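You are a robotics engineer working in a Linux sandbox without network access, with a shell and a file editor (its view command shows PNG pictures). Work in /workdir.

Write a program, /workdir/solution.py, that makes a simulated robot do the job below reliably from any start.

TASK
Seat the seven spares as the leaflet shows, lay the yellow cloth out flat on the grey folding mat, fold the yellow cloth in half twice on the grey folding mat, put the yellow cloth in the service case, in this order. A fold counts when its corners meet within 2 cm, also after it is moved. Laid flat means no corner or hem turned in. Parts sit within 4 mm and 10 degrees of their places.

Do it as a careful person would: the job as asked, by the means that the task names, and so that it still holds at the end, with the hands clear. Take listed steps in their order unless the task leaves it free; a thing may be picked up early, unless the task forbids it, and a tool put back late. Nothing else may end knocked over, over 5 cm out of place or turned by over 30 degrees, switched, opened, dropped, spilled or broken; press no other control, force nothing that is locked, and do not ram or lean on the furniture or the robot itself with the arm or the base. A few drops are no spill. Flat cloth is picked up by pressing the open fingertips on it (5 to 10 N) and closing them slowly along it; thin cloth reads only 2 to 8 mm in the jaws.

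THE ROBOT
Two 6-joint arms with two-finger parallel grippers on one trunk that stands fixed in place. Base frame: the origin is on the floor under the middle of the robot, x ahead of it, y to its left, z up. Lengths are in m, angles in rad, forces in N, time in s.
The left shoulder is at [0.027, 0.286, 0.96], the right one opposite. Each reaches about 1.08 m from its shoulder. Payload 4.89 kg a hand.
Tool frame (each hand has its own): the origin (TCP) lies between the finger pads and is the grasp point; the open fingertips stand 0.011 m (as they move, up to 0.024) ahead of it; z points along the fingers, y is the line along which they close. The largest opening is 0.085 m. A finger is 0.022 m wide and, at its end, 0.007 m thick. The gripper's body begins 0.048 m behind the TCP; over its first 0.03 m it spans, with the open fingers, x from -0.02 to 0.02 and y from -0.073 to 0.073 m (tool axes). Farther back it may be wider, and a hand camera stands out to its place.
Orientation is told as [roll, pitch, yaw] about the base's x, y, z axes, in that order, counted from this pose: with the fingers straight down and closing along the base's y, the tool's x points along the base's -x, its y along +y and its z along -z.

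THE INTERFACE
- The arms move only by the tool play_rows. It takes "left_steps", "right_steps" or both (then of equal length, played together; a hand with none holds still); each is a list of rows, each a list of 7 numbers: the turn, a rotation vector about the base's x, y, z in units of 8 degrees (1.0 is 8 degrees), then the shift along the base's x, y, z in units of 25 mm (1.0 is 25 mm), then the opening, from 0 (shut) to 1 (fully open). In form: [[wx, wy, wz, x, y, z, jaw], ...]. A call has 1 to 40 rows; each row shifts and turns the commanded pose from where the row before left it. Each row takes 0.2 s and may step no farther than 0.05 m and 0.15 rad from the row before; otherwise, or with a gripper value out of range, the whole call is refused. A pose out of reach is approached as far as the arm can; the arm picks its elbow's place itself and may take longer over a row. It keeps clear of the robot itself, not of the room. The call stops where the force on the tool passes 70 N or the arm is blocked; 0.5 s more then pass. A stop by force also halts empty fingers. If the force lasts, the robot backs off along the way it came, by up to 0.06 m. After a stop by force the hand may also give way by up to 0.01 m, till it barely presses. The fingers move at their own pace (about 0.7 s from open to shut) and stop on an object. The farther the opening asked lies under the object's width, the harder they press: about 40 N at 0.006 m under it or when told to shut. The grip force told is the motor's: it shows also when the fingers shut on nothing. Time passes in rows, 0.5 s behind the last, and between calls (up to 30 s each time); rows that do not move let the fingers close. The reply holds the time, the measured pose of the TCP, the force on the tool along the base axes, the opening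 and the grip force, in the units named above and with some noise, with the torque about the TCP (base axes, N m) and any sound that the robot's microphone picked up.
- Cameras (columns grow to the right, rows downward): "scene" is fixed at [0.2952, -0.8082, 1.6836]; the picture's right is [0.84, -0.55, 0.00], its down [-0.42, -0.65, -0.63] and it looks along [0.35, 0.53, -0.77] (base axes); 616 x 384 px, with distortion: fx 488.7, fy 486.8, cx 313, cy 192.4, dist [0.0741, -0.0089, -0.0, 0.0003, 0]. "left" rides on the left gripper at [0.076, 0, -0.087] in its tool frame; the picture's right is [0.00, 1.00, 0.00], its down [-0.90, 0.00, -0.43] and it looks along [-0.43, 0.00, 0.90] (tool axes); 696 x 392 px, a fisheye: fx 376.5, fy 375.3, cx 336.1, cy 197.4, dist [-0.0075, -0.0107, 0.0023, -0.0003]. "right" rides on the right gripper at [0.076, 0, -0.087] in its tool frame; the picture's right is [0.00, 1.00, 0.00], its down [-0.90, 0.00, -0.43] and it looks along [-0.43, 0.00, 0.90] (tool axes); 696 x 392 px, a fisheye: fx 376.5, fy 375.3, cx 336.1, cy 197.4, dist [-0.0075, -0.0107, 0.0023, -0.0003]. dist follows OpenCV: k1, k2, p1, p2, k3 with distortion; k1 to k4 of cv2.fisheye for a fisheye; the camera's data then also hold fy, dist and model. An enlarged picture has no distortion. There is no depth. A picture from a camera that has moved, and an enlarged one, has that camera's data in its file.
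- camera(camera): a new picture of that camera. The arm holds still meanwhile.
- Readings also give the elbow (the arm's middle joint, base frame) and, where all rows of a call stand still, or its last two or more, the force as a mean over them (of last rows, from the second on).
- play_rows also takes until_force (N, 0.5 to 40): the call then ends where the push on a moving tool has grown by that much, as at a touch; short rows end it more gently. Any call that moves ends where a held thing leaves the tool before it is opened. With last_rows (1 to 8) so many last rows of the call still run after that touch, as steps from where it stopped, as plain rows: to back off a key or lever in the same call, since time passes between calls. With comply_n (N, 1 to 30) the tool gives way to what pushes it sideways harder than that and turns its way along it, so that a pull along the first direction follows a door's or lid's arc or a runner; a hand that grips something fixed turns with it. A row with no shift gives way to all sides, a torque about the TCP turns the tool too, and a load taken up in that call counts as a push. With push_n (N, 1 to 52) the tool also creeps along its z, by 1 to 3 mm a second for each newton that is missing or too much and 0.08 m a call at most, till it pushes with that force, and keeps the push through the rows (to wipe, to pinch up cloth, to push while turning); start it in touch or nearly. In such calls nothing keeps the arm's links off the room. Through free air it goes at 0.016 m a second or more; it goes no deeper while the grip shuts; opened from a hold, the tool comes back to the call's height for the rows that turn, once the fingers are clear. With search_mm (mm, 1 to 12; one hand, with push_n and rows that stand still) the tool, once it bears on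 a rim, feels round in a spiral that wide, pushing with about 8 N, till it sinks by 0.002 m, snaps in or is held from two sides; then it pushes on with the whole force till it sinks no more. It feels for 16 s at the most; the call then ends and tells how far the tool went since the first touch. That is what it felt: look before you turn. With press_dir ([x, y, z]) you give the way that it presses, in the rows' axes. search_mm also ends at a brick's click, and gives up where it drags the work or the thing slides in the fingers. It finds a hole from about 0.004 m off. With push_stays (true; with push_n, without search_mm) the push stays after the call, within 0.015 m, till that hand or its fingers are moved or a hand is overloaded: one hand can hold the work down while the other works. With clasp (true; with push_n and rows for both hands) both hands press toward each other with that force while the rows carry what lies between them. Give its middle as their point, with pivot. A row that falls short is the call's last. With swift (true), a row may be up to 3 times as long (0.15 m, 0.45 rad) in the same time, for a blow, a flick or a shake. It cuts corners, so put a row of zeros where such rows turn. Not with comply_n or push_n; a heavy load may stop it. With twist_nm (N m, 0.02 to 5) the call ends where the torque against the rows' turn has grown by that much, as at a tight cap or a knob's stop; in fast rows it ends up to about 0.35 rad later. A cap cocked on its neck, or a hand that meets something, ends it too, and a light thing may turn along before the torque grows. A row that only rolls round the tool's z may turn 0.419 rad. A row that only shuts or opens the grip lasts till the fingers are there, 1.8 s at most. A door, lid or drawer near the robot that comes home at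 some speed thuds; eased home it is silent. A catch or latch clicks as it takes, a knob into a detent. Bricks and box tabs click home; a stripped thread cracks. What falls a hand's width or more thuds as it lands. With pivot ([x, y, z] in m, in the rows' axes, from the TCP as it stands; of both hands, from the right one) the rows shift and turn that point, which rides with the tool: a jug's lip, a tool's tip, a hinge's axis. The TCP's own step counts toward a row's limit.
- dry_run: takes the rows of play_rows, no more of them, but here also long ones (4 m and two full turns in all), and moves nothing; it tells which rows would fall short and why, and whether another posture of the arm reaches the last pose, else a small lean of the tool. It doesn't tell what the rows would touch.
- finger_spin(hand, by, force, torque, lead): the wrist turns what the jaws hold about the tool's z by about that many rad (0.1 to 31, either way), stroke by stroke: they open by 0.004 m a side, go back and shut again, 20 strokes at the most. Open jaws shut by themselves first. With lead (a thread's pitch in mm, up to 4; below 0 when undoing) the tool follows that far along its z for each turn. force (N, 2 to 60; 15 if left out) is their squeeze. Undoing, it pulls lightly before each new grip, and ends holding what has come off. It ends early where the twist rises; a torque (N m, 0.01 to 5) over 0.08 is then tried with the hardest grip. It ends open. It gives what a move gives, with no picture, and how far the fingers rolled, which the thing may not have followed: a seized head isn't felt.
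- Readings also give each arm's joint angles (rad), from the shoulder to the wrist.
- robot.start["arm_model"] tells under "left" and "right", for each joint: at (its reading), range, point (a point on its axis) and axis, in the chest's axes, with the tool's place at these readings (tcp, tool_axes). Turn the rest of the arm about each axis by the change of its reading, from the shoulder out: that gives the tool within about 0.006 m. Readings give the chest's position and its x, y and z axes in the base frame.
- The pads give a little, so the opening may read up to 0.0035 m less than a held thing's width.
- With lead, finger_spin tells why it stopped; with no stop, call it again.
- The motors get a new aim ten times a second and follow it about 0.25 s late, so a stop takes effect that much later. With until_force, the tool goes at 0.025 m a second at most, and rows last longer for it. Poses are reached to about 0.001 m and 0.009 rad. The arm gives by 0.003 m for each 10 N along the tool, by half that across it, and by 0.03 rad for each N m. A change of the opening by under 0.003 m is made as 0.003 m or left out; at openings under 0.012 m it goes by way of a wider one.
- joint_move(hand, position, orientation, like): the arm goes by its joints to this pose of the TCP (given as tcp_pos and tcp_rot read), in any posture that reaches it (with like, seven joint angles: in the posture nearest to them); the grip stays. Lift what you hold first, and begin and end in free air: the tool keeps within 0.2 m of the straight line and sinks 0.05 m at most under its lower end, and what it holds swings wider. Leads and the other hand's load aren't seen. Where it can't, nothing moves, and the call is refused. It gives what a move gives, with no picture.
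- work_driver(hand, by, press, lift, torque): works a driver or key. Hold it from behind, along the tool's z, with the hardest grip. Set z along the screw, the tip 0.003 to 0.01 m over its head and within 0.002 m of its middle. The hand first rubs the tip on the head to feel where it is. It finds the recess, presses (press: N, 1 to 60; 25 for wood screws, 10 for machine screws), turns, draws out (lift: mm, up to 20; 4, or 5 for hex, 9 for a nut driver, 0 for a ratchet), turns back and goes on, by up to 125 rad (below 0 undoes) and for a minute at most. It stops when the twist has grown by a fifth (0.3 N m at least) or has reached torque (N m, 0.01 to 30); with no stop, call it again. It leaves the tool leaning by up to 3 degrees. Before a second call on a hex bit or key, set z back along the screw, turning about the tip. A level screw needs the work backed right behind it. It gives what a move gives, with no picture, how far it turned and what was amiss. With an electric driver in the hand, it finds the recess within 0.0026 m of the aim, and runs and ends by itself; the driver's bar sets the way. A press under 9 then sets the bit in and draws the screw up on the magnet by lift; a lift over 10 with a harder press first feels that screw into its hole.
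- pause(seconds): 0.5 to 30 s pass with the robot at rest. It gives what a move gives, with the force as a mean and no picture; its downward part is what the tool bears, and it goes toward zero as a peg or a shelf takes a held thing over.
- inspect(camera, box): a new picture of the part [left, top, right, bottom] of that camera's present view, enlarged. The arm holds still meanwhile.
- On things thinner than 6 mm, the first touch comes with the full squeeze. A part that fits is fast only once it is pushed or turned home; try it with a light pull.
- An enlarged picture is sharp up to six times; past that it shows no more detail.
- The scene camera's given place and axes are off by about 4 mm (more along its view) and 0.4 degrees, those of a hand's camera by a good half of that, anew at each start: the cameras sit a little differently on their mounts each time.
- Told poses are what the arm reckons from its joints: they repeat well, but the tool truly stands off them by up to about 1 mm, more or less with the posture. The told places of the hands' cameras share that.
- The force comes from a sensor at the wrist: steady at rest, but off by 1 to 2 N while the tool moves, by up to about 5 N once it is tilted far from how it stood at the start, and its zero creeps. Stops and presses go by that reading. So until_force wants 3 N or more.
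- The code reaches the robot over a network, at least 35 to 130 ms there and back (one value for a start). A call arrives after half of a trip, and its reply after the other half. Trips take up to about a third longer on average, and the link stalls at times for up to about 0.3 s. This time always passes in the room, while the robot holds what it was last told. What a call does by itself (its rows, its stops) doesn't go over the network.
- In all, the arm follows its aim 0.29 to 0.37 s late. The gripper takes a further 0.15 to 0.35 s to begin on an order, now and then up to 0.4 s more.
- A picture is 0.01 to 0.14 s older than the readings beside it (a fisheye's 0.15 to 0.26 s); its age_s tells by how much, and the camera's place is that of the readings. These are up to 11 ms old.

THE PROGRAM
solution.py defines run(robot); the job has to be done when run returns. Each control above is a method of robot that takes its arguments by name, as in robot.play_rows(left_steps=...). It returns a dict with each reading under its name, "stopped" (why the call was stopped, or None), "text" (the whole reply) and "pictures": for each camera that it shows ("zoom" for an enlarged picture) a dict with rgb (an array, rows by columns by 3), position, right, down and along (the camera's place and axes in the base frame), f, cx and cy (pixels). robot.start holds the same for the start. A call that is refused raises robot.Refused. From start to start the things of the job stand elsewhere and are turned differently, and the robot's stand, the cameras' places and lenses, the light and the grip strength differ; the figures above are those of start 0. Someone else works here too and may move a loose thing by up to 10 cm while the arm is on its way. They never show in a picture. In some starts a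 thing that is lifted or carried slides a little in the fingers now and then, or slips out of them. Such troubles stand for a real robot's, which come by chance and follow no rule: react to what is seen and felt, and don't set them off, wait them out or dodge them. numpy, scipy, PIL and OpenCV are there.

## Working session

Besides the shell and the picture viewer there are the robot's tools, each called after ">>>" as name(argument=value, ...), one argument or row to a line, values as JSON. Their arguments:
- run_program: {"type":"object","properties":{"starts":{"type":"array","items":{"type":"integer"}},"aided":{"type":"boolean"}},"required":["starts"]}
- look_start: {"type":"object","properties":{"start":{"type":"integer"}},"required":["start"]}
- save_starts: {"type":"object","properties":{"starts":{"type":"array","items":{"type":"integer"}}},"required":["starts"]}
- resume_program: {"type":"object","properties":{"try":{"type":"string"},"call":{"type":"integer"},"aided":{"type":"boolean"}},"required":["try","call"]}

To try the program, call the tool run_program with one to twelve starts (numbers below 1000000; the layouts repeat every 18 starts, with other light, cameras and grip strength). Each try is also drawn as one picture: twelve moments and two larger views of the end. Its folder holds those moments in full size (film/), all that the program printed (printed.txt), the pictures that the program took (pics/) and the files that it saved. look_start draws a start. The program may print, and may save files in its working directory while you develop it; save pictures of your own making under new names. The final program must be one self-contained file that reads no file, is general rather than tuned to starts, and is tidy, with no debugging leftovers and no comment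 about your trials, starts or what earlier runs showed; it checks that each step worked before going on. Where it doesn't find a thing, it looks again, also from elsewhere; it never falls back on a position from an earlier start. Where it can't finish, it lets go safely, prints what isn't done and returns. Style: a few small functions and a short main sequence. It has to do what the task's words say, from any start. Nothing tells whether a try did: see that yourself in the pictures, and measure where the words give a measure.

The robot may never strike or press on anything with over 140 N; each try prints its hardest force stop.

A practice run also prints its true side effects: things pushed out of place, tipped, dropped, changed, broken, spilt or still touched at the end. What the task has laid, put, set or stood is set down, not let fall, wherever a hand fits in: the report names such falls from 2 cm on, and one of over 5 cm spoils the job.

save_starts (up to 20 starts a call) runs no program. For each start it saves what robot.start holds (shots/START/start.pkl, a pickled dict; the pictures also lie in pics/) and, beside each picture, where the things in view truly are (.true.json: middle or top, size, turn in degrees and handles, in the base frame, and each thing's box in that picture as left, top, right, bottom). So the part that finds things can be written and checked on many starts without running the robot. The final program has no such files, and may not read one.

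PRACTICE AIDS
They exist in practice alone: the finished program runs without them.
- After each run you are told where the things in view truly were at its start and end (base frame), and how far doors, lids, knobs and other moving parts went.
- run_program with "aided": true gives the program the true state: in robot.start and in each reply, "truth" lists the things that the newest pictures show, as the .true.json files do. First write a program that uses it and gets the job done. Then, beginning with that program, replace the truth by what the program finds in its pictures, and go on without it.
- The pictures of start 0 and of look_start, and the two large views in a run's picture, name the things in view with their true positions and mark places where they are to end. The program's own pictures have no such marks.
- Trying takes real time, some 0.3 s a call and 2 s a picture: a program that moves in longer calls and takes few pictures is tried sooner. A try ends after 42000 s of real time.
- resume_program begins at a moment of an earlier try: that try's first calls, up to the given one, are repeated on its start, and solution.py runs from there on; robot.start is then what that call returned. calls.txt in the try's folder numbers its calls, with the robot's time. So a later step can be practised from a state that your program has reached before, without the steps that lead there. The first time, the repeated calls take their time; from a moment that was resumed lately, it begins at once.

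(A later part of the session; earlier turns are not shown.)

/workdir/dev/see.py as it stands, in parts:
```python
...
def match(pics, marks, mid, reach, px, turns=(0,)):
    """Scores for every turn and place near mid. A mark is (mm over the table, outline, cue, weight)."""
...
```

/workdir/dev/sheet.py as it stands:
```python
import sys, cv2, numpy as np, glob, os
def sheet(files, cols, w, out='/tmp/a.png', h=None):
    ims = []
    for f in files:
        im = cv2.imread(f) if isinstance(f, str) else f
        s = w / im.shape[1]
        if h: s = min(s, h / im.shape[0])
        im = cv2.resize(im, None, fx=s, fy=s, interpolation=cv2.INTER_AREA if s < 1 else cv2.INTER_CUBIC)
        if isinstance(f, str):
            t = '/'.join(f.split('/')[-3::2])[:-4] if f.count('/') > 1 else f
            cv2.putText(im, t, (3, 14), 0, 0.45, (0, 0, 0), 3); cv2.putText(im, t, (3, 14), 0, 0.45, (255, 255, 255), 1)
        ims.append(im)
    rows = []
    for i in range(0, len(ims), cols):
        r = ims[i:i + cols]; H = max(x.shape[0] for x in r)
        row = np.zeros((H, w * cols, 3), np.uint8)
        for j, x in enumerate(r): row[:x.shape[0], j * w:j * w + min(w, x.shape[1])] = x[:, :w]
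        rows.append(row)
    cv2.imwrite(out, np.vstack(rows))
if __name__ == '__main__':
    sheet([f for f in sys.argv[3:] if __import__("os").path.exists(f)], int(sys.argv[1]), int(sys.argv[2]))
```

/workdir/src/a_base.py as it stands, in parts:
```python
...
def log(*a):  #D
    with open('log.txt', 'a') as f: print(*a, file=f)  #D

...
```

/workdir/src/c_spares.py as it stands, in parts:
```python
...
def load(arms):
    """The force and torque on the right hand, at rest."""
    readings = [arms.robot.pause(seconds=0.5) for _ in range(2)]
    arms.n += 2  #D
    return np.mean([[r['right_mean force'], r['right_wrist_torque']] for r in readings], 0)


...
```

>>> run_program(
  starts=[233,211,214,206,1,2,14,17,9,3,6,35],
  aided=true,
)

```text
start 233: the program ran to its end; ended at 645 s after 353 calls; force stops 1, the hardest at 98 N; side effects: none; picture: runs/156_start233/film.png
truly, at the start (base frame, m): oil bottle middle [0.477, -0.294, 0.782], turned -4.0 degrees; grease pot middle [0.381, -0.353, 0.762], turned -58.0 degrees; filter cartridge middle [0.485, -0.496, 0.764], turned 82.0 degrees; spare relay middle [0.562, -0.474, 0.762], turned 3.0 degrees; shock absorber middle [0.65, -0.379, 0.77], turned -166.0 degrees; suction cup middle [0.568, -0.39, 0.761], turned 111.0 degrees; suction cup middle [0.623, -0.282, 0.761], turned -71.0 degrees; yellow cloth middle [0.442, 0.478, 0.756], its own corners [[0.406, 0.552, 0.741], [0.406, 0.464, 0.743], [0.455, 0.348, 0.741], [0.505, 0.466, 0.747]], 23% lying open; grey folding mat top [0.488, 0.143, 0.742], turned -90.0 degrees; case top [0.411, -0.15, 0.744], turned -90.0 degrees; leaflet middle [0.81, -0.159, 0.873], turned -91.0 degrees; service case middle [0.47, -0.15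, 0.752], turned -90.0 degrees
truly, at the end (base frame, m): oil bottle middle [0.477, -0.294, 0.782], turned -4.0 degrees; grease pot middle [0.381, -0.353, 0.762], turned -58.0 degrees; filter cartridge middle [0.485, -0.496, 0.764], turned 82.0 degrees; spare relay middle [0.562, -0.474, 0.762], turned 3.0 degrees; shock absorber middle [0.65, -0.379, 0.77], turned -166.0 degrees; suction cup middle [0.568, -0.39, 0.761], turned 111.0 degrees; suction cup middle [0.623, -0.282, 0.761], turned -71.0 degrees; yellow cloth middle [0.531, 0.183, 0.744], its own corners [[0.626, 0.052, 0.767], [0.63, 0.276, 0.755], [0.406, 0.33, 0.743], [0.392, 0.059, 0.743]], 88% lying open; grey folding mat top [0.488, 0.143, 0.742], turned -90.0 degrees; case top [0.411, -0.15, 0.744], turned -90.0 degrees; service case middle [0.47, -0.15, 0.752], turned -90.0 degrees; leaflet middle [0.81, -0.159, 0.873], turned -91.0 degrees
not done: the cloth could not be laid flat

start 211: the program ran to its end; ended at 498 s after 231 calls; force stops 0; side effects: none; picture: runs/156_start211/film.png
truly, at the start (base frame, m): oil bottle middle [0.629, -0.302, 0.782], turned 110.0 degrees; grease pot middle [0.757, -0.445, 0.762], turned -88.0 degrees; filter cartridge middle [0.938, -0.156, 0.764], turned -130.0 degrees; spare relay middle [0.847, -0.306, 0.762], turned -53.0 degrees; shock absorber middle [0.693, -0.402, 0.77], turned -120.0 degrees; suction cup middle [0.921, -0.241, 0.761], turned -131.0 degrees; suction cup middle [0.77, -0.298, 0.761], turned 11.0 degrees; yellow cloth middle [0.667, 0.476, 0.757], its own corners [[0.698, 0.539, 0.741], [0.663, 0.471, 0.741], [0.618, 0.352, 0.748], [0.591, 0.523, 0.741]], 27% lying open; grey folding mat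 top [0.738, 0.193, 0.742], turned -90.0 degrees; case top [0.661, -0.1, 0.744], turned -90.0 degrees
truly, at the end (base frame, m): oil bottle middle [0.629, -0.302, 0.782], turned 110.0 degrees; grease pot middle [0.757, -0.445, 0.762], turned -88.0 degrees; filter cartridge middle [0.938, -0.156, 0.764], turned -130.0 degrees; spare relay middle [0.847, -0.306, 0.762], turned -53.0 degrees; shock absorber middle [0.693, -0.402, 0.77], turned -120.0 degrees; suction cup middle [0.921, -0.241, 0.761], turned -131.0 degrees; suction cup middle [0.77, -0.298, 0.761], turned 11.0 degrees; yellow cloth middle [0.653, -0.102, 0.75], its own corners [[0.711, -0.163, 0.745], [0.708, -0.172, 0.745], [0.716, -0.171, 0.745], [0.71, -0.17, 0.758]], 25% lying open; grey folding mat top [0.738, 0.193, 0.742], turned -90.0 degrees; case top [0.661, -0.1, 0.744], turned -90.0 degrees; service case middle [0.72, -0.1, 0.752], turned -90.0 degrees; yellow plug middle [0.712, 0.864, 0.747], turned -90.0 degrees; leaflet middle [1.079, -0.041, 0.873], turned -88.0 degrees

start 214: the program ran to its end; ended at 677 s after 314 calls; force stops 0; side effects: none; picture: runs/156_start214/film.png
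truly, at the start (base frame, m): oil bottle middle [0.754, -0.432, 0.782], turned -143.0 degrees; grease pot middle [0.824, -0.38, 0.762], turned 177.0 degrees; filter cartridge middle [0.637, -0.333, 0.764], turned -78.0 degrees; spare relay middle [0.693, -0.33, 0.762], turned -74.0 degrees; shock absorber middle [0.846, -0.465, 0.77], turned -45.0 degrees; suction cup middle [0.656, -0.427, 0.761], turned 129.0 degrees; suction cup middle [0.949, -0.363, 0.761], turned 12.0 degrees; yellow cloth middle [0.826, 0.31, 0.759], its own corners [[0.852, 0.401, 0.741], [0.829, 0.318, 0.741], [0.781, 0.179, 0.743], [0.742, 0.338, 0.741]], 28% lying open; grey folding mat top [0.788, 0.093, 0.742], turned -90.0 degrees; case top [0.711, -0.2, 0.744], turned -90.0 degrees; service case middle [0.77, -0.2, 0.752], turned -90.0 degrees
truly, at the end (base frame, m): oil bottle middle [0.754, -0.432, 0.782], turned -143.0 degrees; grease pot middle [0.824, -0.38, 0.762], turned 177.0 degrees; filter cartridge middle [0.637, -0.333, 0.764], turned -78.0 degrees; spare relay middle [0.693, -0.33, 0.762], turned -74.0 degrees; shock absorber middle [0.846, -0.465, 0.77], turned -45.0 degrees; suction cup middle [0.656, -0.427, 0.761], turned 129.0 degrees; suction cup middle [0.949, -0.363, 0.761], turned 12.0 degrees; yellow cloth middle [0.741, 0.249, 0.75], its own corners [[0.762, 0.444, 0.747], [0.804, 0.189, 0.743], [0.696, 0.072, 0.743], [0.833, 0.213, 0.743]], 44% lying open; grey folding mat top [0.788, 0.093, 0.742], turned -90.0 degrees; case top [0.711, -0.2, 0.744], turned -90.0 degrees; yellow plug middle [0.762, 0.764, 0.747], turned -90.0 degrees
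not done: the cloth could not be laid flat

start 206: the program ran to its end; ended at 643 s after 313 calls; force stops 0; side effects: none; picture: runs/156_start206/film.png
truly, at the start (base frame, m): oil bottle middle [0.915, -0.437, 0.782], turned -35.0 degrees; grease pot middle [0.866, -0.615, 0.762], turned 156.0 degrees; filter cartridge middle [0.664, -0.47, 0.764], turned -76.0 degrees; spare relay middle [0.787, -0.508, 0.762], turned 1.0 degrees; shock absorber middle [0.716, -0.5, 0.77], turned 161.0 degrees; suction cup middle [0.672, -0.546, 0.761], turned 86.0 degrees; suction cup middle [0.764, -0.58, 0.761], turned 141.0 degrees; yellow cloth middle [0.816, 0.244, 0.756], its own corners [[0.833, 0.31, 0.741], [0.793, 0.242, 0.742], [0.776, 0.12, 0.749], [0.844, 0.247, 0.774]], 20% lying open; grey folding mat top [0.788, -0.007, 0.742], turned -90.0 degrees; case top [0.711, -0.3, 0.744], turned -90.0 degrees
truly, at the end (base frame, m): oil bottle middle [0.915, -0.437, 0.782], turned -35.0 degrees; grease pot middle [0.866, -0.615, 0.762], turned 156.0 degrees; filter cartridge middle [0.664, -0.47, 0.764], turned -76.0 degrees; spare relay middle [0.787, -0.508, 0.762], turned 1.0 degrees; shock absorber middle [0.716, -0.5, 0.77], turned 161.0 degrees; suction cup middle [0.672, -0.546, 0.761], turned 86.0 degrees; suction cup middle [0.764, -0.58, 0.761], turned 141.0 degrees; yellow cloth middle [0.762, 0.005, 0.744], its own corners [[0.64, -0.123, 0.764], [0.895, -0.13, 0.743], [0.904, 0.142, 0.746], [0.633, 0.137, 0.743]], 100% lying open; grey folding mat top [0.788, -0.007, 0.742], turned -90.0 degrees; case top [0.711, -0.3, 0.744], turned -90.0 degrees; service case middle [0.77, -0.3, 0.752], turned -90.0 degrees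; leaflet middle [1.098, -0.283, 0.873], turned -93.0 degrees
not done: the cloth could not be laid flat

start 1: the program ran to its end; ended at 721 s after 326 calls; force stops 0; side effects: none; picture: runs/156_start1/film.png
truly, at the start (base frame, m): oil bottle middle [0.94, -0.318, 0.782], turned -106.0 degrees; grease pot middle [0.653, -0.298, 0.762], turned 153.0 degrees; filter cartridge middle [0.619, -0.382, 0.764], turned -80.0 degrees; spare relay middle [0.674, -0.489, 0.762], turned -115.0 degrees; shock absorber middle [0.721, -0.434, 0.77], turned 25.0 degrees; suction cup middle [0.855, -0.425, 0.761], turned -136.0 degrees; suction cup middle [0.769, -0.311, 0.761], turned -42.0 degrees; yellow cloth middle [0.759, 0.424, 0.756], its own corners [[0.757, 0.506, 0.741], [0.727, 0.438, 0.742], [0.779, 0.29, 0.743], [0.815, 0.422, 0.741]], 22% lying open; grey folding mat top [0.788, 0.143, 0.742], turned -90.0 degrees; case top [0.711, -0.15, 0.744], turned -90.0 degrees; service case middle [0.77, -0.15, 0.752], turned -90.0 degrees
truly, at the end (base frame, m): oil bottle middle [0.94, -0.318, 0.782], turned -106.0 degrees; grease pot middle [0.653, -0.298, 0.762], turned 153.0 degrees; filter cartridge middle [0.619, -0.382, 0.764], turned -80.0 degrees; spare relay middle [0.674, -0.489, 0.762], turned -115.0 degrees; shock absorber middle [0.721, -0.434, 0.77], turned 25.0 degrees; suction cup middle [0.855, -0.425, 0.761], turned -136.0 degrees; suction cup middle [0.769, -0.311, 0.761], turned -42.0 degrees; yellow cloth middle [0.709, -0.151, 0.75], its own corners [[0.766, -0.216, 0.745], [0.768, -0.22, 0.753], [0.775, -0.216, 0.75], [0.766, -0.215, 0.747]], 26% lying open; grey folding mat top [0.788, 0.143, 0.742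], turned -90.0 degrees; case top [0.711, -0.15, 0.744], turned -90.0 degrees; service case middle [0.77, -0.15, 0.752], turned -90.0 degrees; yellow plug middle [0.762, 0.814, 0.747], turned -90.0 degrees; leaflet middle [1.109, -0.19, 0.873], turned -98.0 degrees

start 2: the program ran to its end; ended at 664 s after 344 calls; force stops 0; side effects: none; picture: runs/156_start2/film.png
truly, at the start (base frame, m): oil bottle middle [0.721, -0.407, 0.782], turned 119.0 degrees; grease pot middle [0.813, -0.306, 0.762], turned 61.0 degrees; filter cartridge middle [0.666, -0.454, 0.764], turned -89.0 degrees; spare relay middle [0.462, -0.425, 0.762], turned 104.0 degrees; shock absorber middle [0.487, -0.337, 0.77], turned 34.0 degrees; suction cup middle [0.615, -0.368, 0.761], turned 58.0 degrees; suction cup middle [0.552, -0.362, 0.761], turned -19.0 degrees; yellow cloth middle [0.602, 0.429, 0.756], its own corners [[0.614, 0.514, 0.741], [0.58, 0.437, 0.741], [0.576, 0.295, 0.743], [0.517, 0.454, 0.744]], 29% lying open; grey folding mat top [0.638, 0.143, 0.742], turned -90.0 degrees; case top [0.561, -0.15, 0.744], turned -90.0 degrees; service case middle [0.62, -0.15, 0.752], turned -90.0 degrees
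truly, at the end (base frame, m): oil bottle middle [0.721, -0.407, 0.782], turned 119.0 degrees; grease pot middle [0.813, -0.306, 0.762], turned 61.0 degrees; filter cartridge middle [0.666, -0.454, 0.764], turned -89.0 degrees; spare relay middle [0.462, -0.425, 0.762], turned 104.0 degrees; shock absorber middle [0.487, -0.337, 0.77], turned 34.0 degrees; suction cup middle [0.615, -0.368, 0.761], turned 58.0 degrees; suction cup middle [0.552, -0.362, 0.761], turned -19.0 degrees; yellow cloth middle [0.637, 0.133, 0.743], its own corners [[0.5, -0.005, 0.743], [0.772, 0.005, 0.756], [0.775, 0.269, 0.743], [0.509, 0.263, 0.75]], 100% lying open; grey folding mat top [0.638, 0.143, 0.742], turned -90.0 degrees; case top [0.561, -0.15, 0.744], turned -90.0 degrees; service case middle [0.62, -0.15, 0.752], turned -90.0 degrees; leaflet middle [0.997, -0.173, 0.873], turned -91.0 degrees
not done: the cloth could not be laid flat

start 14: the program ran to its end; ended at 658 s after 332 calls; force stops 0; side effects: none; picture: runs/156_start14/film.png
truly, at the start (base frame, m): oil bottle middle [0.74, -0.381, 0.782], turned -55.0 degrees; grease pot middle [0.772, -0.297, 0.762], turned 154.0 degrees; filter cartridge middle [0.901, -0.245, 0.764], turned 14.0 degrees; spare relay middle [0.696, -0.284, 0.762], turned 16.0 degrees; shock absorber middle [0.582, -0.279, 0.77], turned -59.0 degrees; suction cup middle [0.528, -0.294, 0.761], turned 20.0 degrees; suction cup middle [0.531, -0.45, 0.761], turned 20.0 degrees; yellow cloth middle [0.675, 0.438, 0.757], its own corners [[0.701, 0.497, 0.741], [0.661, 0.436, 0.742], [0.589, 0.335, 0.743], [0.711, 0.442, 0.769]], 20% lying open; grey folding mat top [0.688, 0.193, 0.742], turned -90.0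 degrees; case top [0.611, -0.1, 0.744], turned -90.0 degrees; service case middle [0.67, -0.1, 0.752], turned -90.0 degrees
truly, at the end (base frame, m): oil bottle middle [0.74, -0.381, 0.782], turned -55.0 degrees; grease pot middle [0.772, -0.297, 0.762], turned 154.0 degrees; filter cartridge middle [0.901, -0.245, 0.764], turned 14.0 degrees; spare relay middle [0.696, -0.284, 0.762], turned 16.0 degrees; shock absorber middle [0.582, -0.279, 0.77], turned -59.0 degrees; suction cup middle [0.528, -0.294, 0.761], turned 20.0 degrees; suction cup middle [0.531, -0.45, 0.761], turned 20.0 degrees; yellow cloth middle [0.628, 0.48, 0.749], its own corners [[0.717, 0.45, 0.741], [0.713, 0.448, 0.743], [0.698, 0.421, 0.747], [0.676, 0.481, 0.741]], 27% lying open; grey folding mat top [0.688, 0.193, 0.742], turned -90.0 degrees; case top [0.611, -0.1, 0.744], turned -90.0 degrees; yellow plug middle [0.662, 0.864, 0.747], turned -90.0 degrees
not done: the cloth could not be laid flat

start 17: the program ran to its end; ended at 535 s after 274 calls; force stops 0; side effects: none; picture: runs/156_start17/film.png
truly, at the start (base frame, m): oil bottle middle [0.477, -0.294, 0.782], turned -4.0 degrees; grease pot middle [0.381, -0.353, 0.762], turned -58.0 degrees; filter cartridge middle [0.485, -0.496, 0.764], turned 82.0 degrees; spare relay middle [0.562, -0.474, 0.762], turned 3.0 degrees; shock absorber middle [0.65, -0.379, 0.77], turned -166.0 degrees; suction cup middle [0.568, -0.39, 0.761], turned 111.0 degrees; suction cup middle [0.623, -0.282, 0.761], turned -71.0 degrees; yellow cloth middle [0.442, 0.478, 0.756], its own corners [[0.406, 0.552, 0.741], [0.406, 0.464, 0.743], [0.455, 0.348, 0.741], [0.505, 0.466, 0.747]], 23% lying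 open; grey folding mat top [0.488, 0.143, 0.742], turned -90.0 degrees; case top [0.411, -0.15, 0.744], turned -90.0 degrees; service case middle [0.47, -0.15, 0.752], turned -90.0 degrees; leaflet middle [0.81, -0.159, 0.873], turned -91.0 degrees
truly, at the end (base frame, m): oil bottle middle [0.477, -0.294, 0.782], turned -4.0 degrees; grease pot middle [0.381, -0.353, 0.762], turned -58.0 degrees; filter cartridge middle [0.485, -0.496, 0.764], turned 82.0 degrees; spare relay middle [0.562, -0.474, 0.762], turned 3.0 degrees; shock absorber middle [0.65, -0.379, 0.77], turned -166.0 degrees; suction cup middle [0.568, -0.39, 0.761], turned 111.0 degrees; suction cup middle [0.623, -0.282, 0.761], turned -71.0 degrees; yellow cloth middle [0.418, -0.159, 0.749], its own corners [[0.471, -0.219, 0.745], [0.481, -0.222, 0.749], [0.478, -0.224, 0.75], [0.463, -0.218, 0.745]], 25% lying open; grey folding mat top [0.488, 0.143, 0.742], turned -90.0 degrees; case top [0.411, -0.15, 0.744], turned -90.0 degrees; service case middle [0.47, -0.15, 0.752], turned -90.0 degrees; yellow plug middle [0.462, 0.814, 0.747], turned -90.0 degrees; leaflet middle [0.81, -0.159, 0.873], turned -91.0 degrees

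start 9: the program ran to its end; ended at 446 s after 226 calls; force stops 0; side effects: none; picture: runs/156_start9/film.png
truly, at the start (base frame, m): oil bottle middle [0.596, -0.418, 0.782], turned -74.0 degrees; grease pot middle [0.727, -0.577, 0.762], turned 83.0 degrees; filter cartridge middle [0.535, -0.46, 0.764], turned -36.0 degrees; spare relay middle [0.771, -0.384, 0.762], turned -3.0 degrees; shock absorber middle [0.689, -0.383, 0.77], turned -36.0 degrees; suction cup middle [0.827, -0.437, 0.761], turned 128.0 degrees; suction cup middle [0.541, -0.405, 0.761], turned -92.0 degrees; yellow cloth middle [0.605, 0.3, 0.759], its own corners [[0.656, 0.361, 0.741], [0.65, 0.301, 0.741], [0.52, 0.244, 0.741], [0.649, 0.259, 0.741]], 24% lying open; grey folding mat top [0.688, 0.043, 0.742], turned -90.0 degrees; case top [0.611, -0.25, 0.744], turned -90.0 degrees; service case middle [0.67, -0.25, 0.752], turned -90.0 degrees; leaflet middle [0.996, -0.174, 0.873], turned -104.0 degrees
truly, at the end (base frame, m): oil bottle middle [0.596, -0.418, 0.782], turned -74.0 degrees; grease pot middle [0.727, -0.577, 0.762], turned 83.0 degrees; filter cartridge middle [0.535, -0.46, 0.764], turned -36.0 degrees; spare relay middle [0.771, -0.384, 0.762], turned -3.0 degrees; shock absorber middle [0.689, -0.383, 0.77], turned -36.0 degrees; suction cup middle [0.827, -0.437, 0.761], turned 128.0 degrees; suction cup middle [0.541, -0.405, 0.761], turned -92.0 degrees; yellow cloth middle [0.611, -0.252, 0.748], its own corners [[0.681, -0.312, 0.747], [0.677, -0.312, 0.751], [0.678, -0.313, 0.745], [0.679, -0.313, 0.746]], 26% lying open; grey folding mat top [0.688, 0.043, 0.742], turned -90.0 degrees; case top [0.611, -0.25, 0.744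], turned -90.0 degrees; service case middle [0.67, -0.25, 0.752], turned -90.0 degrees; yellow plug middle [0.662, 0.714, 0.747], turned -90.0 degrees; leaflet middle [0.996, -0.174, 0.873], turned -104.0 degrees

start 3: the program ran to its end; ended at 418 s after 198 calls; force stops 0; side effects: none; picture: runs/156_start3/film.png
truly, at the start (base frame, m): oil bottle middle [0.897, -0.367, 0.782], turned -72.0 degrees; grease pot middle [0.801, -0.446, 0.762], turned -34.0 degrees; filter cartridge middle [0.823, -0.366, 0.764], turned 146.0 degrees; spare relay middle [0.675, -0.389, 0.762], turned -39.0 degrees; shock absorber middle [0.879, -0.519, 0.77], turned 53.0 degrees; suction cup middle [0.674, -0.519, 0.761], turned -158.0 degrees; suction cup middle [0.975, -0.364, 0.761], turned 104.0 degrees; yellow cloth middle [0.827, 0.386, 0.758], its own corners [[0.811, 0.461, 0.741], [0.803, 0.382, 0.743], [0.812, 0.254, 0.743], [0.818, 0.41, 0.8]], 20% lying open; grey folding mat top [0.788, 0.093, 0.742], turned -90.0 degrees; case top [0.711, -0.2, 0.744], turned -90.0 degrees; service case middle [0.77, -0.2, 0.752], turned -90.0 degrees
truly, at the end (base frame, m): oil bottle middle [0.897, -0.367, 0.782], turned -72.0 degrees; grease pot middle [0.801, -0.446, 0.762], turned -34.0 degrees; filter cartridge middle [0.823, -0.366, 0.764], turned 146.0 degrees; spare relay middle [0.675, -0.389, 0.762], turned -39.0 degrees; shock absorber middle [0.879, -0.519, 0.77], turned 53.0 degrees; suction cup middle [0.674, -0.519, 0.761], turned -158.0 degrees; suction cup middle [0.975, -0.364, 0.761], turned 104.0 degrees; yellow cloth middle [0.709, -0.201, 0.749], its own corners [[0.777, -0.266, 0.748], [0.769, -0.269, 0.747],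 [0.77, -0.266, 0.746], [0.769, -0.267, 0.75]], 26% lying open; grey folding mat top [0.788, 0.093, 0.742], turned -90.0 degrees; case top [0.711, -0.2, 0.744], turned -90.0 degrees; service case middle [0.77, -0.2, 0.752], turned -90.0 degrees; yellow plug middle [0.762, 0.764, 0.747], turned -90.0 degrees

start 6: the program ran to its end; ended at 530 s after 252 calls; force stops 0; side effects: none; picture: runs/156_start6/film.png
truly, at the start (base frame, m): oil bottle middle [0.673, -0.433, 0.782], turned -173.0 degrees; grease pot middle [0.718, -0.503, 0.762], turned -128.0 degrees; filter cartridge middle [0.587, -0.608, 0.764], turned 53.0 degrees; spare relay middle [0.827, -0.57, 0.762], turned -104.0 degrees; shock absorber middle [0.548, -0.555, 0.77], turned 123.0 degrees; suction cup middle [0.577, -0.484, 0.761], turned 6.0 degrees; suction cup middle [0.79, -0.458, 0.761], turned -117.0 degrees; yellow cloth middle [0.728, 0.305, 0.753], its own corners [[0.756, 0.38, 0.741], [0.698, 0.302, 0.741], [0.668, 0.191, 0.741], [0.647, 0.298, 0.766]], 24% lying open; grey folding mat top [0.738, -0.007, 0.742], turned -90.0 degrees; case top [0.661, -0.3, 0.744], turned -90.0 degrees
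truly, at the end (base frame, m): oil bottle middle [0.673, -0.433, 0.782], turned -173.0 degrees; grease pot middle [0.718, -0.503, 0.762], turned -128.0 degrees; filter cartridge middle [0.587, -0.608, 0.764], turned 53.0 degrees; spare relay middle [0.827, -0.57, 0.762], turned -104.0 degrees; shock absorber middle [0.548, -0.555, 0.77], turned 123.0 degrees; suction cup middle [0.577, -0.484, 0.761], turned 6.0 degrees; suction cup middle [0.79, -0.458, 0.761], turned -117.0 degrees; yellow cloth middle [0.664, -0.306, 0.75], its own corners [[0.72, -0.374, 0.755], [0.72, -0.372, 0.747], [0.724, -0.372, 0.745], [0.715, -0.377, 0.756]], 25% lying open; grey folding mat top [0.738, -0.007, 0.742], turned -90.0 degrees; case top [0.661, -0.3, 0.744], turned -90.0 degrees; service case middle [0.72, -0.3, 0.752], turned -90.0 degrees; yellow plug middle [0.712, 0.664, 0.747], turned -90.0 degrees; leaflet middle [1.065, -0.384, 0.873], turned -100.0 degrees

start 35: the program ran to its end; ended at 669 s after 338 calls; force stops 0; side effects: none; picture: runs/156_start35/film.png
truly, at the start (base frame, m): oil bottle middle [0.477, -0.294, 0.782], turned -4.0 degrees; grease pot middle [0.381, -0.353, 0.762], turned -58.0 degrees; filter cartridge middle [0.485, -0.496, 0.764], turned 82.0 degrees; spare relay middle [0.562, -0.474, 0.762], turned 3.0 degrees; shock absorber middle [0.65, -0.379, 0.77], turned -166.0 degrees; suction cup middle [0.568, -0.39, 0.761], turned 111.0 degrees; suction cup middle [0.623, -0.282, 0.761], turned -71.0 degrees; yellow cloth middle [0.442, 0.478, 0.756], its own corners [[0.406, 0.552, 0.741], [0.406, 0.464, 0.743], [0.455, 0.348, 0.741], [0.505, 0.466, 0.747]], 23% lying open; grey folding mat top [0.488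, 0.143, 0.742], turned -90.0 degrees; case top [0.411, -0.15, 0.744], turned -90.0 degrees; leaflet middle [0.81, -0.159, 0.873], turned -91.0 degrees; service case middle [0.47, -0.15, 0.752], turned -90.0 degrees
truly, at the end (base frame, m): oil bottle middle [0.477, -0.294, 0.782], turned -4.0 degrees; grease pot middle [0.381, -0.353, 0.762], turned -58.0 degrees; filter cartridge middle [0.485, -0.496, 0.764], turned 82.0 degrees; spare relay middle [0.562, -0.474, 0.762], turned 3.0 degrees; shock absorber middle [0.65, -0.379, 0.77], turned -166.0 degrees; suction cup middle [0.568, -0.39, 0.761], turned 111.0 degrees; suction cup middle [0.623, -0.282, 0.761], turned -71.0 degrees; yellow cloth middle [0.572, 0.136, 0.749], its own corners [[0.581, 0.146, 0.743], [0.567, 0.173, 0.753], [0.506, 0.012, 0.743], [0.494, 0.019, 0.743]], 41% lying open; grey folding mat top [0.488, 0.143, 0.742], turned -90.0 degrees; case top [0.411, -0.15, 0.744], turned -90.0 degrees; service case middle [0.47, -0.15, 0.752], turned -90.0 degrees; leaflet middle [0.81, -0.159, 0.873], turned -91.0 degrees
not done: the cloth could not be laid flat
```

```bash
cd /workdir; cat > dev/flow.py <<'EOF'
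import glob,re,sys
for f in sorted(glob.glob('runs/%s_*/log.txt'%sys.argv[1])):
    s=[]
    for l in open(f):
        m=re.match(r'   cloth (\d+) (\w+) area (\S+)',l)
        if m: s.append('%s:%s'%(m[1],m[3][1:] if m[3][0]=='0' else m[3]))
        elif l.startswith('VARIANT'): s.append(l.split()[1])
        elif ' trailed ' in l: s.append('T')
        elif l.startswith('   neighbour'): s.append('N')
        elif l.startswith('   pluck'): s.append('pluck')
        elif l.startswith('   span 0'): s.append('lay')
        elif ' hung ' in l and 'left' in l: s.append('turn')
        elif ' slid ' in l and 'left' in l: s.append('s')
        elif l.startswith('   visit'): s.append('v')
        elif l.startswith(('FLAT','FOLD','STOW','REAL')): s.append('['+l.strip()+']')
        elif 'passed its limit' in l: s.append('!!FORCE')
        elif 'SHORT' in l: s.append('!short')
    print(f[5:-8],' '.join(s),'\n')
EOF
python3 dev/flow.py 156; grep -B8 -A6 "passed its limit" runs/156_start233/log.txt | cut -c1-250
```

```text
156_start1 redo=0 57:.20 T 70:.27 N lay 88:.46 T 100:.44 N lay 118:.90 s turn 139:.99 v v 152:.99 v 162:.99 v 172:1.00 s turn 193:1.02 s turn 217:1.02 v 226:1.02 v v 242:1.02 v 254:1.02 s turn 275:1.03 [FLAT 278 602] 289:.51 [FOLD1 1 289 637] 302:.26 [FOLD2 2 306 684] 322:.26 [STOW 3 325 720] 

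156_start14 redo=1 57:.19 91:.19 T 104:.48 N 112:.49 lay 133:.44 T 145:.69 N lay 163:.70 s turn 187:1.00 v 197:1.00 v 207:1.00 s turn 231:1.02 s turn 258:1.03 [FLAT 261 491] 273:.52 [FOLD1 1 273 531] 289:.26 [REAL even_top True] [FOLD2 None 293 576] 298:.25 T 310:.24 318:.25 T 331:.25 

156_start17 redo=0 57:.21 T 70:.40 N lay 88:.80 lay 117:1.01 s turn 146:1.02 s turn 178:1.03 v v 194:1.03 v 206:1.03 [FLAT 206 390] 219:.52 [FOLD1 1 219 432] 240:.26 [FOLD2 2 244 479] 260:.26 270:.26 [STOW 3 273 533] 

156_start2 redo=1 57:.29 T 69:.60 N lay 87:.70 s turn 112:1.01 s turn 140:1.02 v 147:1.03 v 157:1.02 [FLAT 160 283] 171:.52 [FOLD1 1 171 317] 189:.26 [REAL even_top True] [FOLD2 None 193 362] 198:.26 T 210:.43 N lay 228:.44 T 240:.44 N lay 258:.58 lay 278:.95 s turn 303:1.01 v 310:1.01 v 320:1.01 s turn 

156_start206 redo=1 57:.20 T 69:.40 N lay 90:.34 T 102:.36 N lay 121:.77 s turn 142:.98 v v 155:.98 v 167:.97 v 179:.97 s s turn 208:1.00 [FLAT 211 417] 222:.52 [FOLD1 None 222 453] 227:.52 T 239:.34 N lay 258:.42 T 270:.41 N lay 288:.95 s s turn 

156_start211 redo=0 57:.27 T 69:.85 N lay 87:.73 s turn 108:1.01 v 115:1.01 s turn 139:1.02 v 149:1.02 s turn 173:1.03 v 180:1.03 [FLAT 183 371] 194:.52 [FOLD1 1 194 412] 207:.26 [FOLD2 2 211 460] 227:.26 [STOW 3 230 497] 

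156_start214 redo=1 57:.29 T 69:.41 N lay 88:.76 lay 116:.97 lay 135:1.01 v v v v 156:1.02 v 166:1.02 v 176:1.02 [FLAT 176 350] 187:.52 [FOLD1 1 187 389] 200:.26 [REAL even_top True] [FOLD2 None 204 436] 209:.26 T 222:.21 230:.24 T 242:.27 250:.30 T 262:.33 N lay 280:.28 T 292:.37 300:.39 T 312:.41 N !short 

156_start233 redo=1 57:.21 T 69:.38 N lay 90:.49 lay 110:1.00 s turn 139:1.02 s s s turn 187:1.02 s turn 219:1.02 [FLAT 222 366] 233:.52 [FOLD1 1 233 407] 254:.26 [REAL even_top True] [FOLD2 None 258 451] 263:.26 T 276:.29 284:.35 !!FORCE T 304:.42 N lay 322:.83 s 337:.81 lay 

156_start3 redo=0 57:.19 T 69:.34 N lay 87:.55 s turn 108:1.00 v 115:1.00 s s turn 147:1.02 [FLAT 150 296] 161:.52 [FOLD1 1 161 333] 174:.26 [FOLD2 2 178 382] 194:.25 [STOW 3 197 417] 

156_start35 redo=1 57:.21 T 70:.34 N lay 88:.47 T 100:.32 108:.34 T 120:.44 N lay 138:.48 lay !short !short 158:.46 T 170:.31 N lay 188:.68 s turn 217:1.00 v 224:1.00 v 234:1.00 s turn 266:1.02 [FLAT 269 511] 280:.52 [FOLD1 1 280 546] 301:.26 [REAL even_top True] [FOLD2 None 305 592] 310:.26 T 323:.44 N lay 

156_start6 redo=0 57:.22 T 76:.36 N lay 94:.73 lay 114:1.01 s turn 135:1.02 v 144:1.02 s turn 168:1.02 s turn 192:1.03 v 201:1.03 [FLAT 204 407] 215:.52 [FOLD1 1 215 448] 228:.26 [FOLD2 2 232 495] 248:.25 [STOW 3 251 528] 

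156_start9 redo=0 60:.24 T 73:.46 N lay 92:.89 s s turn 124:1.01 v 133:1.01 v 145:1.01 s turn 172:1.02 [FLAT 175 323] 187:.52 [FOLD1 1 187 364] 202:.26 [FOLD2 2 206 409] 222:.26 [STOW 3 225 445] 

269  475s( 875) tighten  left  p=[0.5214 0.0143 0.7706] a=[47. -0.  3.] w=0.0048 F=[-0.2 -0.5  7.2] g=5 T=[0.11 0.17 0.02]
270  477s( 886) shut     left  p=[0.5214 0.0144 0.7705] a=[47. -0.  3.] w=0.0032 F=[-0.4 -0.6  6.4] g=36 T=[0.11 0.11 0.02]
271  478s( 891) pinch    left  p=[0.5208 0.015  0.7873] a=[47. -0.  3.] w=0.0032 F=[ 0.5 -0.7 -0.2] g=36 T=[0.12 0.09 0.  ]
273  487s( 919) trailed  left  p=[0.4544 0.4834 0.7749] a=[-0. -0.  0.] w=0.0032 F=[ 0.7 -1.4  1. ] g=36 T=[0.18 0.09 0.08]
   cloth 276 right area 0.29 0.32 [[0.447, 0.482, 0.772], [0.443, 0.481, 0.748], [0.375, 0.279, 0.751], [0.45, 0.483, 0.761]]
   cloth 284 left area 0.35 0.36 [[0.448, 0.518, 0.754], [0.449, 0.478, 0.752], [0.376, 0.278, 0.748], [0.447, 0.511, 0.749]]
   corner (np.float64(-10.408514653661422), 0, {'left': (Tip(at=array([0.3785, 0.2792]), out=array([-0.5741, -0.8188]), flaw=np.float64(0.48389531350765913), index=np.int64(78)), np.float64(-35.03815353085827))})
   edge left [1.2]
  STOPPED 290 stopped in row 11 (left hand): the force on the tool passed its limit at 98 N (the readings are from after the stop); the commanded pose is now the measured one
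291  518s( 970) shut     left  p=[0.394  0.3008 0.7974] a=[-35.  -0.   3.] w=0.0396 F=[ 0.4 -0.7 -0.9] g=0 T=[0.09 0.07 0.03]
292  519s( 970) pinch    left  p=[0.394  0.3007 0.8177] a=[-35.  -0.   3.] w=0.0396 F=[ 0.4 -0.7 -0.6] g=0 T=[0.11 0.07 0.01]
   edge left [-4.4]
298  528s( 986) shut     left  p=[0.3989 0.3044 0.7692] a=[-35.   0.   3.] w=0.0020 F=[ 2.3 -1.   1.9] g=36 T=[0.11 0.22 0.02]
299  529s( 990) pinch    left  p=[0.3987 0.305  0.786 ] a=[-35.   0.   3.] w=0.0020 F=[ 0.6 -0.4 -0.3] g=36 T=[0.06 0.11 0.  ]
301  538s(1020) trailed  left  p=[0.4546 0.4836 0.7757] a=[-0. -0.  0.] w=0.0020 F=[ 0.9 -1.   0.2] g=36 T=[ 0.11  0.11 -0.02]
```

```bash
cd /workdir; grep -c "shut " runs/1[0-5]*/log.txt | awk -F: '{s+=$2} END {print s " shuts"}'; for f in $(grep -l "passed its limit" runs/1[0-5]*/log.txt); do echo $f; grep -B2 -A1 "passed its limit" $f | cut -c1-190; done | head -90; cat dev/zoom.py | head -30
```

```text
912 shuts
runs/151_start53/log.txt
   cloth 303 right area 0.55 0.55 [[0.297, 0.249, 0.741], [0.471, 0.157, 0.752], [0.401, 0.209, 0.757], [0.475, 0.421, 0.767]]
   cloth 311 left area 0.56 0.56 [[0.297, 0.249, 0.741], [0.471, 0.157, 0.752], [0.401, 0.209, 0.757], [0.457, 0.443, 0.764]]
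  STOPPED 314 stopped in row 18 (left hand): the force on the tool passed its limit at 105 N (the readings are from after the stop); the commanded pose is now the measured one
314  620s(2105) slid     left  p=[0.3496 0.3192 0.7663] a=[-97. -37.   5.] w=0.0167 F=[ 0.1 -0.4  6.9] g=1 T=[ 0.06 -0.02  0.01]
runs/152_start125/log.txt
   corner (np.float64(-9.11297975431084), 0, {'left': (Tip(at=array([0.3093, 0.2959]), out=array([-0.987 , -0.1609]), flaw=np.float64(0.44198479766602355), index=np.int64(0)), np.float64(-80
   edge left [0.]
  STOPPED 137 stopped in row 11 (left hand): the force on the tool passed its limit at 131 N (the readings are from after the stop); the commanded pose is now the measured one
  STOPPED 138 stopped in row 1 (left hand): the force on the tool passed its limit at 137 N (the readings are from after the stop); the commanded pose is now the measured one
138  243s( 492) shut     left  p=[0.3379 0.2993 0.7719] a=[-81.  -0.   3.] w=0.0019 F=[ 5.1 -0.4  7.9] g=29 T=[ 0.04  0.46 -0.01]
  STOPPED 139 stopped in row 1 (left hand): the force on the tool passed its limit at 110 N (the readings are from after the stop); the commanded pose is now the measured one
  SHORT 139 left [  0.3379   0.2993   0.7919 -80.7387  -0.1721   2.9794   0.    ] [0.338  0.2999 0.7713] [-80.6783  -0.1147   2.9221] ["left joints allow a turn about the tool's z of: [1.571
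139  244s( 494) pinch    left  p=[0.338  0.2999 0.7713] a=[-81.  -0.   3.] w=0.0019 F=[4.2 0.  6. ] g=30 T=[0.01 0.32 0.01]
  STOPPED 140 stopped in row 1 (left hand): the force on the tool passed its limit at 94 N (the readings are from after the stop); the commanded pose is now the measured one
  SHORT 140 left [ 0.457  -0.0267  1.17    0.      0.     -0.      0.    ] [0.3378 0.2997 0.7705] [-80.7357  -0.1147   2.9794] ["left joints allow a turn about the tool's z of: [1.571, -4.36
  STOPPED 141 stopped in row 1 (left hand): the force on the tool passed its limit at 92 N (the readings are from after the stop); the commanded pose is now the measured one
  SHORT 141 left [0.457  0.4233 0.775  0.     0.     0.     0.    ] [0.3377 0.2997 0.7703] [-80.7356  -0.1147   2.9221] ["left joints allow a turn about the tool's z of: [1.571, -4.363]", 's
141  245s( 497) trailed  left  p=[0.3377 0.2997 0.7703] a=[-81.  -0.   3.] w=0.0019 F=[ 2.1 -0.5  2.1] g=30 T=[ 0.11  0.17 -0.01]
  STOPPED 142 stopped in row 1 (left hand): the force on the tool passed its limit at 91 N (the readings are from after the stop); the commanded pose is now the measured one
  SHORT 142 right [0.2585 0.0997 1.14   0.     0.     0.     0.085 ] [ 0.4204 -0.2369  1.0011] [ 0.0001 -0.0573 -0.1146] ["right joints allow a turn about the tool's z of: [2.793, -3.142]", 
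  STOPPED 145 stopped in row 1 (left hand): the force on the tool passed its limit at 89 N (the readings are from after the stop); the commanded pose is now the measured one
  SHORT 145 right [0.3677 0.311  1.14   0.     0.776  1.8433 0.085 ] [ 0.4206 -0.2366  1.0012] [ 0.0001 -0.0573 -0.1146] ["right joints allow a turn about the tool's z of: [2.793, -3.142]", 
   cloth 150 right area 0.29 0.36 [[0.532, 0.281, 0.744], [0.454, 0.419, 0.758], [0.336, 0.304, 0.759], [0.444, 0.392, 0.744]]
--
  SHORT 288 right [ 0.42   -0.2367  1.      0.      0.      0.      0.085 ] [0.3828 0.2717 1.1369] [0.1722 0.0573 0.2865] ['right hand out of reach, approached as far as the arm can: row 2 (
   edge left [-0.8]
  STOPPED 294 stopped in row 11 (left hand): the force on the tool passed its limit at 143 N (the readings are from after the stop); the commanded pose is now the measured one
  STOPPED 295 stopped in row 1 (left hand): the force on the tool passed its limit at 105 N (the readings are from after the stop); the commanded pose is now the measured one
295  412s( 714) shut     left  p=[0.3226 0.276  0.7705] a=[-79.  -0.   3.] w=0.0019 F=[2.2 0.1 2.8] g=30 T=[-0.04  0.21 -0.02]
  STOPPED 296 stopped in row 1 (left hand): the force on the tool passed its limit at 93 N (the readings are from after the stop); the commanded pose is now the measured one
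  SHORT 296 left [  0.3226   0.276    0.7905 -78.6163  -0.1148   3.2659   0.    ] [0.3226 0.2762 0.7701] [-78.6161  -0.1148   3.1513] ["left joints allow a turn about the tool's z of: [1.745
296  412s( 716) pinch    left  p=[0.3226 0.2762 0.7701] a=[-79.  -0.   3.] w=0.0019 F=[ 1.1 -0.3  2.8] g=30 T=[0.   0.12 0.  ]
runs/156_start233/log.txt
   corner (np.float64(-10.408514653661422), 0, {'left': (Tip(at=array([0.3785, 0.2792]), out=array([-0.5741, -0.8188]), flaw=np.float64(0.48389531350765913), index=np.int64(78)), np.float64(
   edge left [1.2]
  STOPPED 290 stopped in row 11 (left hand): the force on the tool passed its limit at 98 N (the readings are from after the stop); the commanded pose is now the measured one
291  518s( 970) shut     left  p=[0.394  0.3008 0.7974] a=[-35.  -0.   3.] w=0.0396 F=[ 0.4 -0.7 -0.9] g=0 T=[0.09 0.07 0.03]
"""zoom.py cols w RUN:n[:corner] ..."""
import sys
A=sys.argv[1:]; sys.argv=['',"runs/"+A[2].split(':')[0]]
exec(open('dev/hist.py').read().split("if __name__")[0])
ims=[]
for a in A[2:]:
    a=a.split(':'); r='runs/'+a[0]; mat=np.array([*M[int(r.split('start')[1])%18],0]); scene.mat=mat; scene.case=mat+[-0.018,-0.293,0]; scene.leaflet=mat+[0.3,-0.3,0]
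    p=load(int(a[1])); mid=unproject(p,np.array(p['rgb'].shape[1::-1])/2,CLOTH_TOP)[:2]; c=trace(p,mid,0.28,scene)
    if len(a)>2 and a[2]=='r': im=p['rgb'][::-1,::-1,::-1].copy(); im=cv2.resize(im,(500,500))
    else:
        at,h=(corners_of(c)[int(a[2])],0.045) if len(a)>2 else (c.outline.mean(0),0.1)
        im=np.nan_to_num(sample(p,grid(at,h,h/250),CLOTH_TOP)).astype(np.uint8)[::-1,::-1,::-1].copy()
        if len(a)==2: m=seams(c,0.012); print(a,c.area,(sides_of(corners_of(c))*1000).round(),len(m),(norm(m-corners_of(c)[1])<0.06).sum())
        else: print(a,[(round(t.flaw,1),round(norm(t.at-at)*1000)) for t in c.tips if norm(t.at-at)<0.03],[round(t.flaw*1000) for t in flaws(c,0.012)])
    cv2.putText(im,':'.join(a)[4:],(5,25),0,0.8,(255,255,255),2); ims.append(im)
sheet(ims,int(A[0]),int(A[1]))
```

```bash
cd /workdir; grep -h -B3 -A2 "SHORT" runs/156_start214/log.txt runs/156_start35/log.txt | cut -c1-420; grep -A14 "^FLAT" runs/156_start206/log.txt | cut -c1-250;  grep -B6 -A2 "^FOLD1" runs/156_start206/log.txt | cut -c1-250; ls runs/156_start233/pics | sed -n '1,400p' | tr '\n' ' ' | cut -c1-2000; sed -n '286,292p' runs/156_start233/calls.txt | cut -c1-300
```

```text
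309  668s(1429) trailed  left  p=[0.753  0.4316 0.7749] a=[ 0. -0. -0.] w=0.0015 F=[-0.5 -1.1  0.4] g=29 T=[ 0.08 -0.11  0.01]
   cloth 312 right area 0.41 0.44 [[0.756, 0.431, 0.756], [0.804, 0.189, 0.743], [0.696, 0.072, 0.743], [0.833, 0.213, 0.743]]
   neighbour Tip(at=array([0.7784, 0.1838]), out=array([-0.575 , -0.8181]), flaw=np.float64(0.7093127966191539), index=np.int64(370)) 159.8970815789594 0.5
  SHORT 313 right [  0.7763   0.202    0.819  159.8971 -22.      -1.4567   0.0402] [0.6667 0.2045 1.1067] [22.6663  5.3284  8.3866] ['right hand out of reach, approached as far as the arm can: row 5 (row 5: joint 3 at its end (1 is at the shoulder); short by 0.01 m and 0.122 rad)', "right joints allow a turn about the tool's z of: [2.793, -3.142]"]
not done the cloth could not be laid flat
--
149  278s( 665) taut     left  p=[0.3718 0.2927 1.0798] a=[-90.   0.   0.] w=0.0017 F=[ 0.4 -0.1 -0.1] g=40 T=[ 0.02  0.04 -0.05]
149  278s( 665) taut     right p=[ 0.3721 -0.0062  1.0791] a=[90. -0.  0.] w=0.0021 F=[-0.3  0.5 -0.4] g=41 T=[-0.07 -0.04  0.04]
   span 0.294
  SHORT 150 left [  0.2316   0.3305   0.88   -90.       0.       0.       0.    ] [0.2313 0.3308 0.9408] [-89.6101   0.2292   0.1146] ["left hand out of reach, approached as far as the arm can: row 8 (row 8: the arm would meet the robot's body; short by 0.023 m and 0.0 rad)", "left joints allow a turn about the tool's z of: [1.222, -0.349]", "right joints allow a turn about the tool's z of: [3.665, -2.269]"]
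  SHORT 150 right [ 0.2316  0.0366  0.88   90.      0.     -0.      0.    ] [0.2313 0.0358 0.9179] [89.8971 -0.      0.1146] ["left hand out of reach, approached as far as the arm can: row 8 (row 8: the arm would meet the robot's body; short by 0.023 m and 0.0 rad)", "left joints allow a turn about the tool's z of: [1.222, -0.349]", "right joints allow a turn about the tool's z of: [3.665, -2.269]"]
152  285s( 695) laid     left  p=[0.6253 0.3307 0.7808] a=[-45.  -0.   0.] w=0.0017 F=[ 0.   0.4 -0.4] g=40 T=[-0.08 -0.01 -0.06]
152  285s( 695) laid     right p=[0.6249 0.037  0.7793] a=[45. -0. -0.] w=0.0021 F=[ 0.4  0.1 -0.3] g=41 T=[-0.02  0.08  0.06]
FLAT 211 417
   GAPS [272, 276, 272, 272, 391, 381] 2d [272, 276, 272, 272, 391, 381] z [0. 0. 5. 1.] 0.97
   far grip 0.11 4.0
215  432s( 813) gathered left  p=[0.8772 0.0125 0.7838] a=[0. 4. 0.] w=0.0019 F=[ 0.7  0.8 -0.9] g=45 T=[-0.11  0.11 -0.03]
215  432s( 813) gathered right p=[0.6456 0.0112 0.7848] a=[1. 4. 0.] w=0.0019 F=[-0.7  0.2 -0.3] g=44 T=[-0.03 -0.14  0.  ]
216  436s( 827) up       left  p=[ 0.8102 -0.1619  0.9168] a=[ -0.   4. -25.] w=0.0019 F=[0.8 0.3 0.7] g=45 T=[ 0.02  0.15 -0.07]
216  436s( 827) up       right p=[ 0.5766 -0.1625  0.9183] a=[  0.   4. -25.] w=0.0019 F=[-0.5  0.9  0.7] g=45 T=[-0.04 -0.1   0.03]
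217  441s( 844) draped   left  p=[0.7955 0.0165 0.7787] a=[ -0.   4. -45.] w=0.0019 F=[ 2.5 -0.2  2.1] g=44 T=[ 0.23  0.3  -0.27]
217  441s( 844) draped   right p=[0.5628 0.0167 0.7785] a=[ -0.   4. -45.] w=0.0019 F=[-0.4  1.  -1.3] g=45 T=[-0.2  -0.11  0.05]
   cloth 222 left area 0.52 0.52 [[0.551, -0.122, 0.739], [0.823, -0.122, 0.75], [0.834, -0.117, 0.743], [0.56, -0.122, 0.74]]
   hang [23. 21.]
   SHAPE [ 8.8 -1.  -1.1 -0.2] fill 1.006 tips [0.6 5.  3.8 0.5 0.6] seams 0 0
FOLD1 None 222 453
   GAPS [272, 274, 14, 9, 283, 263] 2d [272, 274, 12, 9, 283, 263] z [-4.  7.  0. -3.] 0.52
   side 224 f0 [[[0.551, -0.122, 0.739], [0.823, -0.122, 0.75], [0.834, -0.117, 0.743], [0.56, -0.122, 0.74]]]
216  436s( 827) up       right p=[ 0.5766 -0.1625  0.9183] a=[  0.   4. -25.] w=0.0019 F=[-0.5  0.9  0.7] g=45 T=[-0.04 -0.1   0.03]
217  441s( 844) draped   left  p=[0.7955 0.0165 0.7787] a=[ -0.   4. -45.] w=0.0019 F=[ 2.5 -0.2  2.1] g=44 T=[ 0.23  0.3  -0.27]
217  441s( 844) draped   right p=[0.5628 0.0167 0.7785] a=[ -0.   4. -45.] w=0.0019 F=[-0.4  1.  -1.3] g=45 T=[-0.2  -0.11  0.05]
   cloth 222 left area 0.52 0.52 [[0.551, -0.122, 0.739], [0.823, -0.122, 0.75], [0.834, -0.117, 0.743], [0.56, -0.122, 0.74]]
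   hang [23. 21.]
   SHAPE [ 8.8 -1.  -1.1 -0.2] fill 1.006 tips [0.6 5.  3.8 0.5 0.6] seams 0 0
FOLD1 None 222 453
   GAPS [272, 274, 14, 9, 283, 263] 2d [272, 274, 12, 9, 283, 263] z [-4.  7.  0. -3.] 0.52
   side 224 f0 [[[0.551, -0.122, 0.739], [0.823, -0.122, 0.75], [0.834, -0.117, 0.743], [0.56, -0.122, 0.74]]]
000_left.json 000_left.png 000_right.json 000_right.png 000_scene.json 000_scene.png 001_left.json 001_left.png 002_right.json 002_right.png 008_left.json 008_left.png 011_zoom.json 011_zoom.png 015_zoom.json 015_zoom.png 019_zoom.json 019_zoom.png 022_zoom.json 022_zoom.png 026_zoom.json 026_zoom.png 029_zoom.json 029_zoom.png 035_zoom.json 035_zoom.png 038_right.json 038_right.png 042_zoom.json 042_zoom.png 045_zoom.json 045_zoom.png 049_zoom.json 049_zoom.png 052_zoom.json 052_zoom.png 056_zoom.json 056_zoom.png 059_zoom.json 059_zoom.png 063_right.json 063_right.png 068_zoom.json 068_zoom.png 071_zoom.json 071_zoom.png 084_zoom.json 084_zoom.png 088_zoom.json 088_zoom.png 107_zoom.json 107_zoom.png 110_zoom.json 110_zoom.png 114_zoom.json 114_zoom.png 116_zoom.json 116_zoom.png 134_zoom.json 134_zoom.png 141_zoom.json 141_zoom.png 143_zoom.json 143_zoom.png 167_zoom.json 167_zoom.png 170_zoom.json 170_zoom.png 177_zoom.json 177_zoom.png 179_zoom.json 179_zoom.png 186_zoom.json 186_zoom.png 188_zoom.json 188_zoom.png 194_zoom.json 194_zoom.png 196_zoom.json 196_zoom.png 220_zoom.json 220_zoom.png 223_zoom.json 223_zoom.png 230_zoom.json 230_zoom.png 232_zoom.json 232_zoom.png 255_zoom.json 255_zoom.png 258_zoom.json 258_zoom.png 271_zoom.json 271_zoom.png 272_scene.json 272_scene.png 273_zoom.json 273_zoom.png 293_zoom.json 293_zoom.png 297_zoom.json 297_zoom.png 298_zoom.json 298_zoom.png 303_zoom.json 303_zoom.png 306_zoom.json 306_zoom.png 317_zoom.json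 317_zoom.png 322_zoom.json 322_zoom.png 325_zoom.json 325_zoom.png 328_zoom.json 328_zoom.png 337_zoom.json 337_zoom.png 347_zoom.json 347_zoom.png 350_zoom.json 350_zoom.png 366_zoom.json 366_zoom.png 372_zoom.json 372_zoom.png 374_zoom.json 374_zoom.png 379_zoom.json 379_zoom.png 382_zoom.json 382_zoom.png 385_zoom.json 385_zoom.png 387_zoom.json 387_zoom.png 
286 508.3 s pause
287 508.4 s inspect
288 509.3 s play_rows
289 511.6 s play_rows
290 515.3 s play_rows
291 517.7 s play_rows
292 518.9 s play_rows
```

```bash
cd /workdir; python3 - <<'EOF'
import json,glob
for f in sorted(glob.glob('runs/156_start233/pics/3*_zoom.json')):
    p=json.load(open(f)); print(f[-13:-5],[round(v,3) for v in p['position']])
EOF
python3 dev/sheet.py 3 600 runs/156_start233/sv_284_left.jpg runs/156_start233/pics/328_zoom.png runs/156_start233/pics/337_zoom.png
```

```text
303_zoom [0.318, 0.062, 1.228]
306_zoom [0.478, -0.053, 0.905]
317_zoom [0.301, 0.282, 1.226]
322_zoom [0.346, 0.145, 1.227]
325_zoom [0.289, 0.348, 1.228]
328_zoom [0.324, 0.335, 0.905]
337_zoom [0.324, 0.335, 0.905]
347_zoom [0.299, 0.283, 1.226]
350_zoom [0.455, 0.188, 0.905]
366_zoom [0.346, 0.144, 1.228]
372_zoom [0.287, 0.26, 0.936]
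374_zoom [0.288, -0.095, 0.875]
379_zoom [0.347, 0.144, 1.229]
382_zoom [0.251, 0.162, 1.228]
385_zoom [0.362, 0.294, 0.904]
387_zoom [0.409, -0.02, 0.904]
```

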